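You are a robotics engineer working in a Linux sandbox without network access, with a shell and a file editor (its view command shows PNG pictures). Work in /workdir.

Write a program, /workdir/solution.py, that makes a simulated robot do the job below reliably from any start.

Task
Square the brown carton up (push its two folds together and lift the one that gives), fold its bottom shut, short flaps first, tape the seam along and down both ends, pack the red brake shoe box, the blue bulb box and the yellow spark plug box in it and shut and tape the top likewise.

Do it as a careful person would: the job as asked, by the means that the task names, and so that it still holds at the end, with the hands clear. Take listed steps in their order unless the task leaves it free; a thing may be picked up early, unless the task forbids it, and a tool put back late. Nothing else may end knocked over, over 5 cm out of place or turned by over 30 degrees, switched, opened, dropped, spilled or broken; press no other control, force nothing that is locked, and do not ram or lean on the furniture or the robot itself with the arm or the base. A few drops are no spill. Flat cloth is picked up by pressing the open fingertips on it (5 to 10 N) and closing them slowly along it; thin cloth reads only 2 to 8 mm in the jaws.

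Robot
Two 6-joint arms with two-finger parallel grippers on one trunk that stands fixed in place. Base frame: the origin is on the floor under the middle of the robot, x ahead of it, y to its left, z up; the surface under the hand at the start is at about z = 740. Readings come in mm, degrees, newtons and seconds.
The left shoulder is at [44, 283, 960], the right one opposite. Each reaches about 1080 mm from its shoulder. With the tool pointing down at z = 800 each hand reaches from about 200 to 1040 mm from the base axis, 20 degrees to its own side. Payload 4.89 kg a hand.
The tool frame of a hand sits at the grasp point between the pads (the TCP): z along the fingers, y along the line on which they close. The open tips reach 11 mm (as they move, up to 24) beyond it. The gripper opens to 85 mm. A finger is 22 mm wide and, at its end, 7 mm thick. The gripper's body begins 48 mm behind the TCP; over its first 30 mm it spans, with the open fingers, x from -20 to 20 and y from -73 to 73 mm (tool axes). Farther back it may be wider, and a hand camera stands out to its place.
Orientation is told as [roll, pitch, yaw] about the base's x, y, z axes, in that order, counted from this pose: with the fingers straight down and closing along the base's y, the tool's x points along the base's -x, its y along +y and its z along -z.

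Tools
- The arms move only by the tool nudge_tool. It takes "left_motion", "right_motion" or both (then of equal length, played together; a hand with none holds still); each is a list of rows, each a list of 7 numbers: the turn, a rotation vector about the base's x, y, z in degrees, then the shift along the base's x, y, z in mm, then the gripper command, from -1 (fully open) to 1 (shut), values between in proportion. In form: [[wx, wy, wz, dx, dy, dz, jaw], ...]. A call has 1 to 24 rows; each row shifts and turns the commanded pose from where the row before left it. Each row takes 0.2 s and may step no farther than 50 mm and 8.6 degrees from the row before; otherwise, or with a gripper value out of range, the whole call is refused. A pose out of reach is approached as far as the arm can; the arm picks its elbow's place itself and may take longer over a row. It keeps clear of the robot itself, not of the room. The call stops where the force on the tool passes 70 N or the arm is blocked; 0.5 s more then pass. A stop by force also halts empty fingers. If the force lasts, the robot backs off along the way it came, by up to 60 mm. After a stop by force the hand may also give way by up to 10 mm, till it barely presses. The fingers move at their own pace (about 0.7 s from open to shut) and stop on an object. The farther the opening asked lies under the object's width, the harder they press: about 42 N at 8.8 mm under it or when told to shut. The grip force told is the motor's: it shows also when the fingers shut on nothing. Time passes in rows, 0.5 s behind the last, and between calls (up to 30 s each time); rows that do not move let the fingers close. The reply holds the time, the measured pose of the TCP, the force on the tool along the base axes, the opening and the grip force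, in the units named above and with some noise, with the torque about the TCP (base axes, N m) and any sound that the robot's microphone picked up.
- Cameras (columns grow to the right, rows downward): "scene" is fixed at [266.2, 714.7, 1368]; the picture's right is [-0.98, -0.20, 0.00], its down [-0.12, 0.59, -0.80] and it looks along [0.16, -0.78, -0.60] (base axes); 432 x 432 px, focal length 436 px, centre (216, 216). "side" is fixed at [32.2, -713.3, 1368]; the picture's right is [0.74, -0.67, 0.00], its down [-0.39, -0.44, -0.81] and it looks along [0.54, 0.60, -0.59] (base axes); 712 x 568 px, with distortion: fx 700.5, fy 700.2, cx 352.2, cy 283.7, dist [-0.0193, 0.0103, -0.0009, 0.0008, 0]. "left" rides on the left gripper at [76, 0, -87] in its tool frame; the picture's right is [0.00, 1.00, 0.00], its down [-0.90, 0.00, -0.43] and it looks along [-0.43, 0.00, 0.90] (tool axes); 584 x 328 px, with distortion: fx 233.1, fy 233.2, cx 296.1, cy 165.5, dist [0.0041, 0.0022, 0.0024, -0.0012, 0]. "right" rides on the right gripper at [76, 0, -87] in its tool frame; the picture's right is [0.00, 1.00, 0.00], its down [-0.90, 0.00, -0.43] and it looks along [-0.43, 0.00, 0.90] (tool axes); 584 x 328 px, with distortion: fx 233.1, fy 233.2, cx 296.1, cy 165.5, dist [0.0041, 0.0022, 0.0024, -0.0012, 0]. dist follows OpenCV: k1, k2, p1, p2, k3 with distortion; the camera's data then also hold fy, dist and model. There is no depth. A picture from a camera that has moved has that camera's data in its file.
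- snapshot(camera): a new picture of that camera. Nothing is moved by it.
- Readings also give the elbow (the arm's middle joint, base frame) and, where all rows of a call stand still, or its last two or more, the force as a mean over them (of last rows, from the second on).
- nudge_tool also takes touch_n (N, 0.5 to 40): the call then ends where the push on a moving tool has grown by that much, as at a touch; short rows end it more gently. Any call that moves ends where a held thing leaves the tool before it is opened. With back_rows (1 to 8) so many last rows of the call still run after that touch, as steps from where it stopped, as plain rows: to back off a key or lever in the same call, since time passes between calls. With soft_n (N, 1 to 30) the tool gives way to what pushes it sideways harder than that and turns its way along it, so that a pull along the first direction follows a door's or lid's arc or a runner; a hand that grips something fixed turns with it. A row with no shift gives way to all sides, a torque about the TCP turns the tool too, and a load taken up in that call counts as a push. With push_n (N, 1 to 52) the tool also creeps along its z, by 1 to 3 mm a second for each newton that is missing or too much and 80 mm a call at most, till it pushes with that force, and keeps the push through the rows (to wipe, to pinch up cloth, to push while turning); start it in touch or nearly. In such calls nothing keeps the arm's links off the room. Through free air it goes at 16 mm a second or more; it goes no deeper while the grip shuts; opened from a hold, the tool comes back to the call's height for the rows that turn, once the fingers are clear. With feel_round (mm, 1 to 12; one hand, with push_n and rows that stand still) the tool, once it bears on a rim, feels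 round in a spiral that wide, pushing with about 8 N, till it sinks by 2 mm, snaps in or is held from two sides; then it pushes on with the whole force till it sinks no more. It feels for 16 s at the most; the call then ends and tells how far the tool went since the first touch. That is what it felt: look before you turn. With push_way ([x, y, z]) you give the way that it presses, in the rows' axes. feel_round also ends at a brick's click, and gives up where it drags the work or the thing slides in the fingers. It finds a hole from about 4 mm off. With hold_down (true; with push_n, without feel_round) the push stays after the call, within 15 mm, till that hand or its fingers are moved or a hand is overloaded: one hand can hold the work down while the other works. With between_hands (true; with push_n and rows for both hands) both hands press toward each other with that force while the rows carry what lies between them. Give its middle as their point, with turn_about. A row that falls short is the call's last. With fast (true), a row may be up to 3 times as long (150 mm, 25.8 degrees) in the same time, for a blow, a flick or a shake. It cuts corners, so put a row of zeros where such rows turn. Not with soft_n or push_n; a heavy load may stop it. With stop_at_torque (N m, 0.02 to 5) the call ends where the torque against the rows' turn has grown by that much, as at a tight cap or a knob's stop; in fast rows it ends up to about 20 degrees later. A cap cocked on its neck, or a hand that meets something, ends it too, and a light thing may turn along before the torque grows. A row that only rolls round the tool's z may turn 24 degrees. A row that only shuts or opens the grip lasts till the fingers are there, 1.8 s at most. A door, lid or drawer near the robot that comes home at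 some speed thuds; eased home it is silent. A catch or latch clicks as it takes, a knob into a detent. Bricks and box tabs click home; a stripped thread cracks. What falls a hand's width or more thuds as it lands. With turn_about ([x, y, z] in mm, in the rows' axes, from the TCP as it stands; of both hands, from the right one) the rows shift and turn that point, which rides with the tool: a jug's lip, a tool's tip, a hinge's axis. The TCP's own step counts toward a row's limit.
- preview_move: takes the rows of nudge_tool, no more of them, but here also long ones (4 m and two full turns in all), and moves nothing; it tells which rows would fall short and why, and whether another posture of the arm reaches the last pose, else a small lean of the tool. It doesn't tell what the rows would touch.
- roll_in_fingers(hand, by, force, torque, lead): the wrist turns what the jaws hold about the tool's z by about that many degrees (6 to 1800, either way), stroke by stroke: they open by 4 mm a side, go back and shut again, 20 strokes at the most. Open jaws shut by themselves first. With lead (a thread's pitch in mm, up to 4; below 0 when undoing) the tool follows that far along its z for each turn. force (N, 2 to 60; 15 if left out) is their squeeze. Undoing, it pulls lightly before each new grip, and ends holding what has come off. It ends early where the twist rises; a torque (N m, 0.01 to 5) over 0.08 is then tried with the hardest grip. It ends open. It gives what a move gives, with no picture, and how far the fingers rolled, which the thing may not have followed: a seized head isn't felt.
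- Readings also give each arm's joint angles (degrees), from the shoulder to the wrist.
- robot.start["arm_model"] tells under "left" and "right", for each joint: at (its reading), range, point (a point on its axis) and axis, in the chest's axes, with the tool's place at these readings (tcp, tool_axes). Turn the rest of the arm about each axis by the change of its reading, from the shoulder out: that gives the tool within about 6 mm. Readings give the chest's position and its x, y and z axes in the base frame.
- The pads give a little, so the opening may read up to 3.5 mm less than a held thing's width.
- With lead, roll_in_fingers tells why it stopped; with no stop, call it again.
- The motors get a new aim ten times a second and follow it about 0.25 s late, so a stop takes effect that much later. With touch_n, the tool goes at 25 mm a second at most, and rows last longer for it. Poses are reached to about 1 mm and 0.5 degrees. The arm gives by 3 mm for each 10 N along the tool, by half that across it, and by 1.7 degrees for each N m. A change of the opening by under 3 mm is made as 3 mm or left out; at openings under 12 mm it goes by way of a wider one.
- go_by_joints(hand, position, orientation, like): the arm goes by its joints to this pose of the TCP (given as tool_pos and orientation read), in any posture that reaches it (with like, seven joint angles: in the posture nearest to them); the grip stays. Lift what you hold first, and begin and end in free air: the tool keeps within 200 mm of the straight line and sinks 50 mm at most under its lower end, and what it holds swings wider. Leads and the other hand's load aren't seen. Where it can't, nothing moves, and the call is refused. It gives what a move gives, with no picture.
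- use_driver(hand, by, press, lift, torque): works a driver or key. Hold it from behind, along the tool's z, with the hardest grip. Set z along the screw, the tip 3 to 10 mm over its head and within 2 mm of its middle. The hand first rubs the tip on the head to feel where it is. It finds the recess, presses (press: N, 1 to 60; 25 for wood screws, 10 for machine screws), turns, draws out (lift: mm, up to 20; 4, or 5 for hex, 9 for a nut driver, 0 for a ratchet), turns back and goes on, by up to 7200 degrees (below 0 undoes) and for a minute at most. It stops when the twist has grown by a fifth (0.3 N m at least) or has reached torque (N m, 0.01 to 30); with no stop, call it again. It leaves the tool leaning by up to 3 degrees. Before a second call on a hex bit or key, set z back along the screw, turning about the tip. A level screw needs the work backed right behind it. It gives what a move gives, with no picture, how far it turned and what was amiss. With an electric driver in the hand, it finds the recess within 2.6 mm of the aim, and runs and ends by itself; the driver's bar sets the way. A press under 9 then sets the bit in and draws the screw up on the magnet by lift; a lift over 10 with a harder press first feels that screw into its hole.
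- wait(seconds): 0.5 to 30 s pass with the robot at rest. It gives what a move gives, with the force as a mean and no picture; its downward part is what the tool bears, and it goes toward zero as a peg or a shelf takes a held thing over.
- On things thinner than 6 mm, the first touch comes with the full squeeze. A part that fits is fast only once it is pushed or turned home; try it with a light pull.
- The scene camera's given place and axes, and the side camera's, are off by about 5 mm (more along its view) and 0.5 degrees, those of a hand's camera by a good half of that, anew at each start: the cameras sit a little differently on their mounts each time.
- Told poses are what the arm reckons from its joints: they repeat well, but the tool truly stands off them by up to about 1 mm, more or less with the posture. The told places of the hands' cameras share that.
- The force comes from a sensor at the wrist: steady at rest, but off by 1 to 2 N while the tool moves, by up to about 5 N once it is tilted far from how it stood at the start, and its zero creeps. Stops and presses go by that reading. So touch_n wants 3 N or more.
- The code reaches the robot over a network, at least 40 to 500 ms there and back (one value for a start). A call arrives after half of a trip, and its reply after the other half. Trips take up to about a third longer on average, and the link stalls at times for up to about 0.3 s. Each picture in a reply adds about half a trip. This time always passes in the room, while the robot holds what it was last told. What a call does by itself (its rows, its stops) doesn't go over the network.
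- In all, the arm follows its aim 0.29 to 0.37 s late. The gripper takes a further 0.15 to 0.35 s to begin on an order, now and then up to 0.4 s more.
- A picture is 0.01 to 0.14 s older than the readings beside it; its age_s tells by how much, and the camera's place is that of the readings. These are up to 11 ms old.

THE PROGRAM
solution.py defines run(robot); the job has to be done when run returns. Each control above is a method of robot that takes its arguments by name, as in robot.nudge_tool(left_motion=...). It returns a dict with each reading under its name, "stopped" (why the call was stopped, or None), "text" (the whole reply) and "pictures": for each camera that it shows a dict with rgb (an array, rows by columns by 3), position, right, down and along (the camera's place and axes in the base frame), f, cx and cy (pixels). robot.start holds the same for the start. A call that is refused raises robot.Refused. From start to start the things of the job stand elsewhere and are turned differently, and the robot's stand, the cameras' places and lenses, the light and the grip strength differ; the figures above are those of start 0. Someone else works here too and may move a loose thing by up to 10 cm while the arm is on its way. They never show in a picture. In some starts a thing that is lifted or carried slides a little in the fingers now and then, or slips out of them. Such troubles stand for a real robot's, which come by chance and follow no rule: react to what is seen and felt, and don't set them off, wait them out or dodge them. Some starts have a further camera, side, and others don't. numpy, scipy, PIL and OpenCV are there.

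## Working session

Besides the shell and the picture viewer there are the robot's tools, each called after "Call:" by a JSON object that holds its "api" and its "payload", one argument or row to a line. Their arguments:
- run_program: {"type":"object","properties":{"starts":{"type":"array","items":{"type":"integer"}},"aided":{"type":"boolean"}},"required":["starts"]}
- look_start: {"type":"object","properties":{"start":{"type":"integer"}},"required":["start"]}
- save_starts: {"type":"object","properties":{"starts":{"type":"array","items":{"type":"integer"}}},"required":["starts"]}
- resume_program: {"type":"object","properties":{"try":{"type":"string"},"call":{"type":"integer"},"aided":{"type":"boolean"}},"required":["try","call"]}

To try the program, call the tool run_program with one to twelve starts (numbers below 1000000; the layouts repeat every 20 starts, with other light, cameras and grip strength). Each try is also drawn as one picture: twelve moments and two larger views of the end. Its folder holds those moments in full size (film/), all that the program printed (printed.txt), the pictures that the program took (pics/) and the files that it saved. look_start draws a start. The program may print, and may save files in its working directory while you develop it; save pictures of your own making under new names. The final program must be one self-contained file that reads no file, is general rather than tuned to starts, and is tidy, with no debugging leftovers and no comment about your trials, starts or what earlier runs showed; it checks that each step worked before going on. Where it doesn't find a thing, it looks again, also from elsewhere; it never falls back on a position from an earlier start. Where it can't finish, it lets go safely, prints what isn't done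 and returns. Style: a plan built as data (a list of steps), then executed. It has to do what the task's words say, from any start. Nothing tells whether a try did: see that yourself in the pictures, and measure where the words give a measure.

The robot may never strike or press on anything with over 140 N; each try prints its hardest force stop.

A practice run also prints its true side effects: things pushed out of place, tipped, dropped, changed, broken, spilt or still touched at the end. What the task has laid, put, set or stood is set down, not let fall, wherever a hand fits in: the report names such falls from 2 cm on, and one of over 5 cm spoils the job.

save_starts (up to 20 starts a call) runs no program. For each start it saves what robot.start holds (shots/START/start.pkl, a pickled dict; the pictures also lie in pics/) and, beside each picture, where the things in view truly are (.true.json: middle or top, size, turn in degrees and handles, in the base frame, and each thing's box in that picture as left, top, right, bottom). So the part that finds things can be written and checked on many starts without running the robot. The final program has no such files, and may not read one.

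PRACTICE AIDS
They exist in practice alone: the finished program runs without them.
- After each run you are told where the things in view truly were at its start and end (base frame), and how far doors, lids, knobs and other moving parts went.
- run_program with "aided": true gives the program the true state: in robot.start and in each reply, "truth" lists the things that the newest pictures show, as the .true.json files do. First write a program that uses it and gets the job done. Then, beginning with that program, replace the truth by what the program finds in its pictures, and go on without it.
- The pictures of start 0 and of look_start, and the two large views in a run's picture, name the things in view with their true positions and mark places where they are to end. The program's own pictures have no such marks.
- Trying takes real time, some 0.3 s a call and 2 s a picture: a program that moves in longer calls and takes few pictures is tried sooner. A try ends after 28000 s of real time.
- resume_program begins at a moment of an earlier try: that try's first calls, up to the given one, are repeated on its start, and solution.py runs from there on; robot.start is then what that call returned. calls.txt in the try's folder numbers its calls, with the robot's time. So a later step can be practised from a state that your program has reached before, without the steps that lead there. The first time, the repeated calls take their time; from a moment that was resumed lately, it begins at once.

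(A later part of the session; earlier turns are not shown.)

Call:
{"api": "run_program", "payload": {
  "starts": [134,120,124,137],
  "aided": true
}}

```text
start 134: the program ran to its end; ended at 536 s after 258 calls; force stops 0; side effects: none; picture: runs/069_start134/film.png
truly, at the start (base frame, mm): brown carton middle [433.0, -198.0, 742.0], turned -92.0 degrees; red brake shoe box middle [424.0, 138.0, 776.0], turned 115.0 degrees; brown carton inside top [388.0, -197.0, 828.0], turned -92.0 degrees; blue bulb box middle [508.0, 171.0, 780.0], turned 111.0 degrees; yellow spark plug box middle [587.0, 202.0, 771.0], turned 108.0 degrees; carton leaflet middle [857.0, -274.0, 873.0], turned -84.0 degrees; spares board middle [508.0, 171.0, 749.0], turned 111.0 degrees; brown carton back top flap middle [520.0, -372.0, 752.0], turned to 0.0 degrees (shut 90.0, open 0.0); brown carton right top flap middle [515.0, -407.0, 745.0], turned to -0.0 degrees (shut 90.0, open 0.0); brown carton front top flap middle [526.0, -202.0, 742.0], turned to 0.0 degrees (shut 90.0, open 0.0); brown carton left top flap middle [524.0, -167.0, 749.0], turned to 0.0 degrees (shut 90.0, open 0.0); brown carton back wall middle [426.0, -368.0, 752.0], turned to 178.0 degrees (shut 90.0, open 0.0); brown carton right wall middle [425.0, -404.0, 745.0], turned to 2.0 degrees (shut 90.0, open 0.0); brown carton left wall middle [434.0, -163.0, 749.0], turned to 2.0 degrees (shut 90.0, open 0.0); water tub middle [816.0, 250.0, 767.0], turned -90.0 degrees; red tape gun middle [440.0, -592.0, 769.0], turned 8.0 degrees
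truly, at the end (base frame, mm): brown carton middle [338.0, -132.0, 876.0], turned -119.0 degrees; red brake shoe box middle [424.0, 138.0, 776.0], turned 115.0 degrees; brown carton inside top [414.0, -174.0, 921.0], turned -119.0 degrees; blue bulb box middle [508.0, 171.0, 780.0], turned 111.0 degrees; yellow spark plug box middle [587.0, 202.0, 771.0], turned 108.0 degrees; brown carton right bottom flap middle [376.0, -244.0, 924.0], turned to 89.4 degrees (shut 90.0, open 0.0); brown carton back bottom flap middle [459.0, -202.0, 953.0], turned to 53.3 degrees (shut 90.0, open 0.0); brown carton back wall middle [489.0, -218.0, 876.0], turned to 91.0 degrees (shut 90.0, open 0.0); brown carton right wall middle [354.0, -282.0, 876.0], turned to 89.0 degrees (shut 90.0, open 0.0); brown carton left wall middle [473.0, -69.0, 876.0], turned to 89.0 degrees (shut 90.0, open 0.0); brown carton front bottom flap middle [369.0, -148.0, 953.0], turned to 53.1 degrees (shut 90.0, open 0.0); brown carton back top flap middle [488.0, -218.0, 783.0], turned to 0.7 degrees (shut 90.0, open 0.0); brown carton left bottom flap middle [451.0, -106.0, 924.0], turned to 88.5 degrees (shut 90.0, open 0.0); red tape gun middle [616.0, -273.0, 789.0], turned -86.0 degrees; brown carton left top flap middle [473.0, -69.0, 787.0], turned to -0.0 degrees (shut 90.0, open 0.0); brown carton right top flap middle [354.0, -281.0, 787.0], turned to 0.0 degrees (shut 90.0, open 0.0)
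truly, parts that move: brown carton back top flap turns from 90 (shut) to 0 (open) degrees: 0 at the start, -0.5 to 2.4 on the way, 0.7 at the end; brown carton right top flap turns from 90 (shut) to 0 (open) degrees: -0 at the start, -0 to -0 on the way, 0 at the end; brown carton front top flap turns from 90 (shut) to 0 (open) degrees: 0 at the start, 0 to 1.5 on the way, 1.5 at the end; brown carton left top flap turns from 90 (shut) to 0 (open) degrees: 0 at the start, 0 to 0 on the way, -0 at the end; brown carton back wall turns from 90 (shut) to 0 (open) degrees: 178 at the start, 45 to 178 on the way, 91 at the end; brown carton right wall turns from 90 (shut) to 0 (open) degrees: 2 at the start, 2 to 135 on the way, 89 at the end; brown carton left wall turns from 90 (shut) to 0 (open) degrees: 2 at the start, 2 to 135 on the way, 89 at the end; brown carton back bottom flap turns from 90 (shut) to 0 (open) degrees: 0 at the start, 0 to 90.3 on the way, 53.3 at the end
[125 281s] TROUBLE tape (0,) injected at [ 633. -340. 1049.]
[137 297s] FETCH 2 (577, -272, -66) true [[609.0, -327.0, 908.0]] -71.0 90 right (350, -622, 8)
[141 308s] TROUBLE tape (0,) something was in the way
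[151 326s] FETCH 3 (609, -185, -86) true [[609.0, -180.0, 772.0]] -86.0 90 right (350, -622, 8)
[154 333s] TROUBLE tape (0,) a move was stopped: a pose was out of reach
[163 349s] FETCH 2 (608, -178, -86) true [[609.0, -180.0, 772.0]] -86.0 90 right (350, -622, 8)
[167 358s] TROUBLE tape (0,) a move was stopped: a pose was out of reach
Traceback (most recent call last):
  File "solution.py", line 2137, in steps
    if not job.do(*entry): job.say('GAVE UP at',k,brief=True); break
           ~~~~~~^^^^^^^^
  File "solution.py", line 1434, in do
    trouble = self.attempt(step, *details)
  File "solution.py", line 2045, in attempt
    if s.troubles>=s.most or s.read['t']>1700: raise KeyError('enough')
                                               ^^^^^^^^^^^^^^^^^^^^^^^^
KeyError: 'enough'

start 120: the program ran to its end; ended at 750 s after 354 calls; force stops 0; side effects: none; picture: runs/069_start120/film.png
truly, at the start (base frame, mm): brown carton middle [386.0, -152.0, 742.0], turned -63.0 degrees; red brake shoe box middle [491.0, 324.0, 776.0], turned 26.0 degrees; brown carton inside top [347.0, -172.0, 828.0], turned -63.0 degrees; blue bulb box middle [524.0, 240.0, 780.0], turned 22.0 degrees; yellow spark plug box middle [556.0, 162.0, 771.0], turned 19.0 degrees; water tub middle [816.0, 300.0, 767.0], turned -90.0 degrees; carton leaflet middle [819.0, -310.0, 873.0], turned -111.0 degrees; spares board middle [524.0, 240.0, 749.0], turned 22.0 degrees; brown carton back top flap middle [547.0, -261.0, 752.0], turned to 0.0 degrees (shut 90.0, open 0.0); brown carton back wall middle [464.0, -303.0, 752.0], turned to 178.0 degrees (shut 90.0, open 0.0); brown carton front top flap middle [470.0, -109.0, 742.0], turned to 0.0 degrees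 (shut 90.0, open 0.0); brown carton back bottom flap middle [380.0, -346.0, 752.0], turned to 0.0 degrees (shut 90.0, open 0.0); brown carton left top flap middle [450.0, -80.0, 749.0], turned to 0.0 degrees (shut 90.0, open 0.0)
truly, at the end (base frame, mm): brown carton middle [348.0, -170.0, 876.0], turned -123.0 degrees; red brake shoe box middle [491.0, 324.0, 776.0], turned 26.0 degrees; brown carton inside top [421.0, -217.0, 921.0], turned -123.0 degrees; blue bulb box middle [524.0, 240.0, 780.0], turned 22.0 degrees; yellow spark plug box middle [556.0, 162.0, 771.0], turned 19.0 degrees; brown carton left bottom flap middle [461.0, -153.0, 923.0], turned to 90.0 degrees (shut 90.0, open 0.0); brown carton right bottom flap middle [379.0, -287.0, 923.0], turned to 90.0 degrees (shut 90.0, open 0.0); brown carton left wall middle [486.0, -117.0, 876.0], turned to 87.7 degrees (shut 90.0, open 0.0); brown carton right wall middle [354.0, -322.0, 876.0], turned to 87.7 degrees (shut 90.0, open 0.0); brown carton front bottom flap middle [385.0, -193.0, 927.0], turned to 90.3 degrees (shut 90.0, open 0.0); brown carton back bottom flap middle [455.0, -246.0, 927.0], turned to 90.3 degrees (shut 90.0, open 0.0); brown carton back wall middle [491.0, -269.0, 876.0], turned to 92.3 degrees (shut 90.0, open 0.0); brown carton left top flap middle [486.0, -117.0, 787.0], turned to -0.0 degrees (shut 90.0, open 0.0); brown carton right top flap middle [354.0, -322.0, 787.0], turned to -0.0 degrees (shut 90.0, open 0.0); brown carton front top flap middle [349.0, -170.0, 783.0], turned to 0.4 degrees (shut 90.0, open 0.0); brown carton back top flap middle [490.0, -269.0, 783.0], turned to 1.3 degrees (shut 90.0, open 0.0)
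truly, parts that move: brown carton back top flap turns from 90 (shut) to 0 (open) degrees: 0 at the start, -0.1 to 2 on the way, 1.3 at the end; brown carton back wall turns from 90 (shut) to 0 (open) degrees: 178 at the start, 45 to 178 on the way, 92.3 at the end; brown carton front top flap turns from 90 (shut) to 0 (open) degrees: 0 at the start, -0.4 to 1.5 on the way, 0.4 at the end; brown carton back bottom flap turns from 90 (shut) to 0 (open) degrees: 0 at the start, 0 to 90.3 on the way, 90.3 at the end; brown carton left top flap turns from 90 (shut) to 0 (open) degrees: 0 at the start, 0 to 0 on the way, -0 at the end; brown carton left wall turns from 90 (shut) to 0 (open) degrees: 2 at the start, 2 to 135 on the way, 87.7 at the end; brown carton front bottom flap turns from 90 (shut) to 0 (open) degrees: 0 at the start, 0 to 90.3 on the way, 90.3 at the end; brown carton left bottom flap turns from 90 (shut) to 0 (open) degrees: 0 at the start, 0 to 150 on the way, 90 at the end
[118 291s] TROUBLE tape (0,) injected at [ 555. -328. 1141.]
[127 304s] FETCH 1 (655, -137, -91) true [[655.0, -136.0, 761.0]] -91.0 176 right (343, -573, -3)
[134 327s] TROUBLE tape (0,) a move was stopped: stopped in row 12 (right hand): the held thing left the tool; the commanded pose is now the measured one
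[152 362s] FETCH 1 (612, -472, -39) true [[611.0, -473.0, 761.0]] -38.0 176 right (343, -573, -3)
[157 373s] TROUBLE tape (0,) a move was stopped: stopped in row 3 (right hand): the held thing left the tool; the commanded pose is now the measured one
[186 437s] TROUBLE tape (0,) the tape gun was not found
[195 449s] FETCH 2 (614, -637, 85) true [[616.0, -637.0, 773.0]] 86.0 90 right (343, -573, -3)
[354 748s] all done

start 124: the program ran to its end; ended at 378 s after 201 calls; force stops 0; side effects: none; picture: runs/069_start124/film.png
truly, at the start (base frame, mm): red brake shoe box middle [474.0, 174.0, 776.0], turned -45.0 degrees; brown carton inside top [293.0, -199.0, 828.0], turned -76.0 degrees; blue bulb box middle [407.0, 115.0, 780.0], turned -49.0 degrees; yellow spark plug box middle [343.0, 59.0, 771.0], turned -52.0 degrees; brown carton back top flap middle [467.0, -332.0, 752.0], turned to 0.0 degrees (shut 90.0, open 0.0); carton leaflet middle [772.0, -300.0, 873.0], turned -108.0 degrees; brown carton back wall middle [376.0, -354.0, 752.0], turned to 178.0 degrees (shut 90.0, open 0.0); spares board middle [407.0, 115.0, 749.0], turned -49.0 degrees; red tape gun middle [430.0, -648.0, 769.0], turned -7.0 degrees; brown carton front top flap middle [428.0, -167.0, 742.0], turned to 0.0 degrees (shut 90.0, open 0.0); brown carton back bottom flap middle [285.0, -376.0, 752.0], turned to 0.0 degrees (shut 90.0, open 0.0); water tub middle [766.0, 200.0, 767.0], turned -90.0 degrees; brown carton left top flap middle [416.0, -133.0, 749.0], turned to 0.0 degrees (shut 90.0, open 0.0); brown carton left wall middle [328.0, -154.0, 749.0], turned to 2.0 degrees (shut 90.0, open 0.0)
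truly, at the end (base frame, mm): brown carton middle [334.0, -212.0, 876.0], turned -121.0 degrees; red brake shoe box middle [474.0, 174.0, 776.0], turned -45.0 degrees; brown carton inside top [409.0, -256.0, 921.0], turned -121.0 degrees; blue bulb box middle [407.0, 115.0, 780.0], turned -49.0 degrees; yellow spark plug box middle [343.0, 59.0, 771.0], turned -52.0 degrees; brown carton right bottom flap middle [368.0, -328.0, 923.0], turned to 90.1 degrees (shut 90.0, open 0.0); brown carton left bottom flap middle [446.0, -191.0, 923.0], turned to 90.1 degrees (shut 90.0, open 0.0); brown carton right wall middle [345.0, -364.0, 876.0], turned to 87.7 degrees (shut 90.0, open 0.0); brown carton left wall middle [469.0, -155.0, 876.0], turned to 87.7 degrees (shut 90.0, open 0.0); brown carton back bottom flap middle [443.0, -284.0, 927.0], turned to 90.3 degrees (shut 90.0, open 0.0); brown carton front bottom flap middle [371.0, -234.0, 927.0], turned to 90.3 degrees (shut 90.0, open 0.0); brown carton back wall middle [480.0, -306.0, 876.0], turned to 92.3 degrees (shut 90.0, open 0.0); brown carton right top flap middle [345.0, -364.0, 787.0], turned to -0.0 degrees (shut 90.0, open 0.0); brown carton left top flap middle [469.0, -155.0, 787.0], turned to -0.0 degrees (shut 90.0, open 0.0); brown carton back top flap middle [479.0, -306.0, 783.0], turned to 2.1 degrees (shut 90.0, open 0.0); brown carton front top flap middle [334.0, -212.0, 783.0], turned to -0.2 degrees (shut 90.0, open 0.0)
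truly, parts that move: brown carton back top flap turns from 90 (shut) to 0 (open) degrees: 0 at the start, -0.4 to 3.3 on the way, 2.1 at the end; brown carton back wall turns from 90 (shut) to 0 (open) degrees: 178 at the start, 45 to 178 on the way, 92.3 at the end; brown carton front top flap turns from 90 (shut) to 0 (open) degrees: 0 at the start, -1.1 to 0.6 on the way, -0.2 at the end; brown carton back bottom flap turns from 90 (shut) to 0 (open) degrees: 0 at the start, 0 to 90.3 on the way, 90.3 at the end; brown carton left top flap turns from 90 (shut) to 0 (open) degrees: 0 at the start, 0 to 0 on the way, -0 at the end; brown carton left wall turns from 90 (shut) to 0 (open) degrees: 2 at the start, 2 to 135 on the way, 87.7 at the end; brown carton front bottom flap turns from 90 (shut) to 0 (open) degrees: 0 at the start, 0 to 90.3 on the way, 90.3 at the end; brown carton left bottom flap turns from 90 (shut) to 0 (open) degrees: 0 at the start, 0 to 147.7 on the way, 90.1 at the end
[201 377s] all done

start 137: the program ran to its end; ended at 364 s after 184 calls; force stops 0; side effects: none; picture: runs/069_start137/film.png
truly, at the start (base frame, mm): brown carton middle [355.0, -119.0, 742.0], turned -89.0 degrees; red brake shoe box middle [442.0, 284.0, 776.0], turned -25.0 degrees; brown carton inside top [310.0, -120.0, 828.0], turned -89.0 degrees; blue bulb box middle [398.0, 206.0, 780.0], turned -29.0 degrees; yellow spark plug box middle [357.0, 131.0, 771.0], turned -32.0 degrees; carton leaflet middle [787.0, -106.0, 873.0], turned -71.0 degrees; spares board middle [398.0, 206.0, 749.0], turned -29.0 degrees; water tub middle [766.0, 300.0, 767.0], turned -90.0 degrees; brown carton back top flap middle [453.0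, -286.0, 752.0], turned to 0.0 degrees (shut 90.0, open 0.0); brown carton front top flap middle [449.0, -116.0, 742.0], turned to 0.0 degrees (shut 90.0, open 0.0); brown carton left top flap middle [444.0, -81.0, 749.0], turned to 0.0 degrees (shut 90.0, open 0.0); brown carton back wall middle [359.0, -288.0, 752.0], turned to 178.0 degrees (shut 90.0, open 0.0)
truly, at the end (base frame, mm): brown carton middle [332.0, -179.0, 876.0], turned -121.0 degrees; red brake shoe box middle [442.0, 284.0, 776.0], turned -25.0 degrees; brown carton inside top [407.0, -223.0, 921.0], turned -121.0 degrees; blue bulb box middle [398.0, 206.0, 780.0], turned -29.0 degrees; yellow spark plug box middle [357.0, 131.0, 771.0], turned -32.0 degrees; brown carton left bottom flap middle [446.0, -156.0, 923.0], turned to 90.5 degrees (shut 90.0, open 0.0); brown carton right bottom flap middle [367.0, -292.0, 923.0], turned to 90.6 degrees (shut 90.0, open 0.0); brown carton left wall middle [469.0, -119.0, 876.0], turned to 89.4 degrees (shut 90.0, open 0.0); brown carton right wall middle [345.0, -329.0, 876.0], turned to 89.4 degrees (shut 90.0, open 0.0); brown carton front bottom flap middle [370.0, -201.0, 927.0], turned to 90.3 degrees (shut 90.0, open 0.0); brown carton back bottom flap middle [444.0, -246.0, 927.0], turned to 90.3 degrees (shut 90.0, open 0.0); brown carton back wall middle [481.0, -268.0, 876.0], turned to 90.6 degrees (shut 90.0, open 0.0); brown carton left top flap middle [469.0, -119.0, 787.0], turned to -0.0 degrees (shut 90.0, open 0.0); brown carton right top flap middle [345.0, -328.0, 787.0], turned to -0.0 degrees (shut 90.0, open 0.0); brown carton front top flap middle [333.0, -179.0, 783.0], turned to 0.3 degrees (shut 90.0, open 0.0); red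 tape gun middle [368.0, -560.0, 769.0], turned -1.0 degrees
truly, parts that move: brown carton back top flap turns from 90 (shut) to 0 (open) degrees: 0 at the start, -0.2 to 2.7 on the way, 1.7 at the end; brown carton front top flap turns from 90 (shut) to 0 (open) degrees: 0 at the start, -0.7 to 1.2 on the way, 0.3 at the end; brown carton left top flap turns from 90 (shut) to 0 (open) degrees: 0 at the start, 0 to 0 on the way, -0 at the end; brown carton back wall turns from 90 (shut) to 0 (open) degrees: 178 at the start, 45 to 178 on the way, 90.6 at the end; brown carton back bottom flap turns from 90 (shut) to 0 (open) degrees: 0 at the start, 0 to 90.3 on the way, 90.3 at the end; brown carton left wall turns from 90 (shut) to 0 (open) degrees: 2 at the start, 2 to 135 on the way, 89.4 at the end; brown carton left bottom flap turns from 90 (shut) to 0 (open) degrees: 0 at the start, 0 to 149.5 on the way, 90.5 at the end; brown carton front bottom flap turns from 90 (shut) to 0 (open) degrees: 0 at the start, 0 to 90.3 on the way, 90.3 at the end
[184 363s] all done
```

```bash
cd /workdir; ls dev; wc -l dev/{core,motion,sight,things,places,job}.py; tail -60 runs/069_start134/log.txt | cut -c1-260
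```

```text
aid.py
aid2.py
bak1
build.sh
core.py
crop.py
dry.py
e_fall.txt
e_over.py
e_tape.py
geo.py
job.py
layouts.pkl
ld.py
lib.py
lib0.py
mk.sh
mont.py
motion.py
paths.py
places.py
seen.pkl
sight.py
st.py
stats.py
t_box.py
t_cal.py
t_carton.py
t_hold.py
t_hold2.py
t_map.py
t_place.py
t_see.py
t_sur.py
t_things.py
tab.py
things.py
truth.pkl
worlds.pkl
x1.py
x2.py
x3.py
  243 dev/core.py
  210 dev/motion.py
  211 dev/sight.py
  506 dev/things.py
  223 dev/places.py
  610 dev/job.py
 2003 total
[205 435s]   touch right 0.0 [0.2, 0.0, -0.4] 
[209 440s]   fit tape gun (2,) (608, -178, -86) q0.76 n4035 err [16.3, 3.3] 0.4
[209 440s]   fit tape gun (0,) (607, -177, -96) q0.01 n1624 err [-1.6, 1.2] -9.8
[209 440s]   fit tape gun (1,) (610, -188, 90) q0.26 n1504 err [-23.4, 178.4] -4.1
[209 440s]   fit tape gun (3,) (607, -181, -85) q0.69 n3608 err [15.6, 0.8] 0.7
[209 440s] FETCH 2 (608, -178, -86) true [[609.0, -180.0, 772.0]] -86.0 90 right (350, -622, 8)
[212 448s]    OFF {'right': [0.0, 0.0]} {'right': [14.0, 25.0, 0.0, 101.0, 127.0, 90.0, 100.0]} a pose was out of reach
[212 448s] TROUBLE tape (0,) a move was stopped: a pose was out of reach
[213 448s] t212 [338.0, -132.0, 876.0] -119.0 90  bw91 lw89 rw89 bbf53 lbf88 rbf89 fbf53 btf1 ltf0 rtf0
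[215 450s]   touch left 0.0 [-1.6, 0.5, 1.0] 
[217 458s]   touch right 0.0 [0.0, 0.0, -0.4] 
[220 462s]   fit tape gun (2,) (608, -177, -86) q0.75 n3993 err [16.3, 3.7] 0.2
[220 462s]   fit tape gun (0,) (607, -177, -96) q0.01 n1599 err [-2.2, 1.2] -10.0
[220 462s]   fit tape gun (1,) (610, -187, 89) q0.30 n1526 err [-22.1, 179.8] -4.7
[220 462s]   fit tape gun (3,) (606, -181, -85) q0.69 n3586 err [15.6, 0.5] 1.2
[220 462s] FETCH 2 (608, -177, -86) true [[609.0, -180.0, 772.0]] -86.0 90 right (350, -622, 8)
[223 469s]    OFF {'right': [0.0, 0.0]} {'right': [14.0, 26.0, 0.0, 101.0, 127.0, 90.0, 100.0]} a pose was out of reach
[223 469s] TROUBLE tape (0,) a move was stopped: a pose was out of reach
[224 469s] t223 [338.0, -132.0, 876.0] -119.0 90  bw91 lw89 rw89 bbf53 lbf88 rbf89 fbf53 btf1 ltf0 rtf0
[226 472s]   touch left 0.0 [-1.6, 0.2, 1.0] 
[228 479s]   touch right 0.0 [0.2, -0.1, -0.3] 
[232 485s]   fit tape gun (2,) (608, -178, -86) q0.76 n4059 err [16.1, 2.8] 0.3
[232 485s]   fit tape gun (0,) (606, -179, -95) q0.02 n1663 err [-1.8, -0.4] -9.4
[232 485s]   fit tape gun (1,) (606, -186, 86) q0.31 n1490 err [-21.0, 181.2] -7.7
[232 485s]   fit tape gun (3,) (606, -181, -85) q0.70 n3633 err [16.0, 0.5] 1.3
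[232 485s] FETCH 2 (608, -178, -86) true [[609.0, -180.0, 772.0]] -86.0 90 right (350, -622, 8)
[235 492s]    OFF {'right': [0.0, 0.0]} {'right': [14.0, 26.0, 0.0, 101.0, 127.0, 90.0, 100.0]} a pose was out of reach
[235 492s] TROUBLE tape (0,) a move was stopped: a pose was out of reach
[236 492s] t235 [338.0, -132.0, 876.0] -119.0 90  bw91 lw89 rw89 bbf53 lbf88 rbf89 fbf53 btf1 ltf0 rtf0
[238 495s]   touch left 0.0 [-1.4, 0.7, 1.2] 
[240 503s]   touch right 0.0 [-0.4, -0.4, -0.5] 
[243 507s]   fit tape gun (2,) (608, -178, -86) q0.75 n4004 err [16.1, 2.9] 0.3
[243 507s]   fit tape gun (0,) (606, -178, -96) q0.01 n1587 err [-1.8, 0.7] -9.7
[243 507s]   fit tape gun (1,) (609, -188, 91) q0.28 n1511 err [-24.8, 178.4] -3.4
[243 507s]   fit tape gun (3,) (606, -180, -85) q0.69 n3598 err [15.6, 1.7] 1.2
[243 507s] FETCH 2 (608, -178, -86) true [[609.0, -180.0, 772.0]] -86.0 90 right (350, -622, 8)
[246 514s]    OFF {'right': [0.0, 0.0]} {'right': [14.0, 25.0, 0.0, 101.0, 127.0, 90.0, 100.0]} a pose was out of reach
[246 514s] TROUBLE tape (0,) a move was stopped: a pose was out of reach
[247 514s] t246 [338.0, -132.0, 876.0] -119.0 90  bw91 lw89 rw89 bbf53 lbf88 rbf89 fbf53 btf1 ltf0 rtf0
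[249 517s]   touch left 0.0 [-1.1, 0.3, 1.8] 
[251 525s]   touch right 0.0 [0.0, -0.1, -0.4] 
[254 529s]   fit tape gun (2,) (608, -178, -86) q0.74 n3943 err [16.0, 3.6] 0.3
[254 529s]   fit tape gun (0,) (606, -177, -96) q0.00 n1553 err [-2.4, 1.0] -9.7
[254 529s]   fit tape gun (1,) (607, -187, 87) q0.34 n1526 err [-21.2, 179.7] -6.9
[254 529s]   fit tape gun (3,) (606, -180, -85) q0.68 n3535 err [15.4, 1.4] 1.0
[254 529s] FETCH 2 (608, -178, -86) true [[609.0, -180.0, 772.0]] -86.0 90 right (350, -622, 8)
[257 536s]    OFF {'right': [0.0, 0.0]} {'right': [14.0, 26.0, 0.0, 101.0, 127.0, 90.0, 100.0]} a pose was out of reach
[257 536s] TROUBLE tape (0,) a move was stopped: a pose was out of reach
[258 536s] t257 [338.0, -132.0, 876.0] -119.0 90  bw91 lw89 rw89 bbf53 lbf88 rbf89 fbf53 btf1 ltf0 rtf0
[258 536s] Traceback (most recent call last):
  File "solution.py", line 2137, in steps
    if not job.do(*entry): job.say('GAVE UP at',k,brief=True); break
           ~~~~~~^^^^^^^^
  File "solution.py", line 1434, in do
    trouble = self.attempt(step, *details)
  File "solution.py", line 2045, in attempt
    if s.troubles>=s.most or s.read['t']>1700: raise KeyError('enough')
                                               ^^^^^^^^^^^^^^^^^^^^^^^^
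KeyError: 'enough'
```

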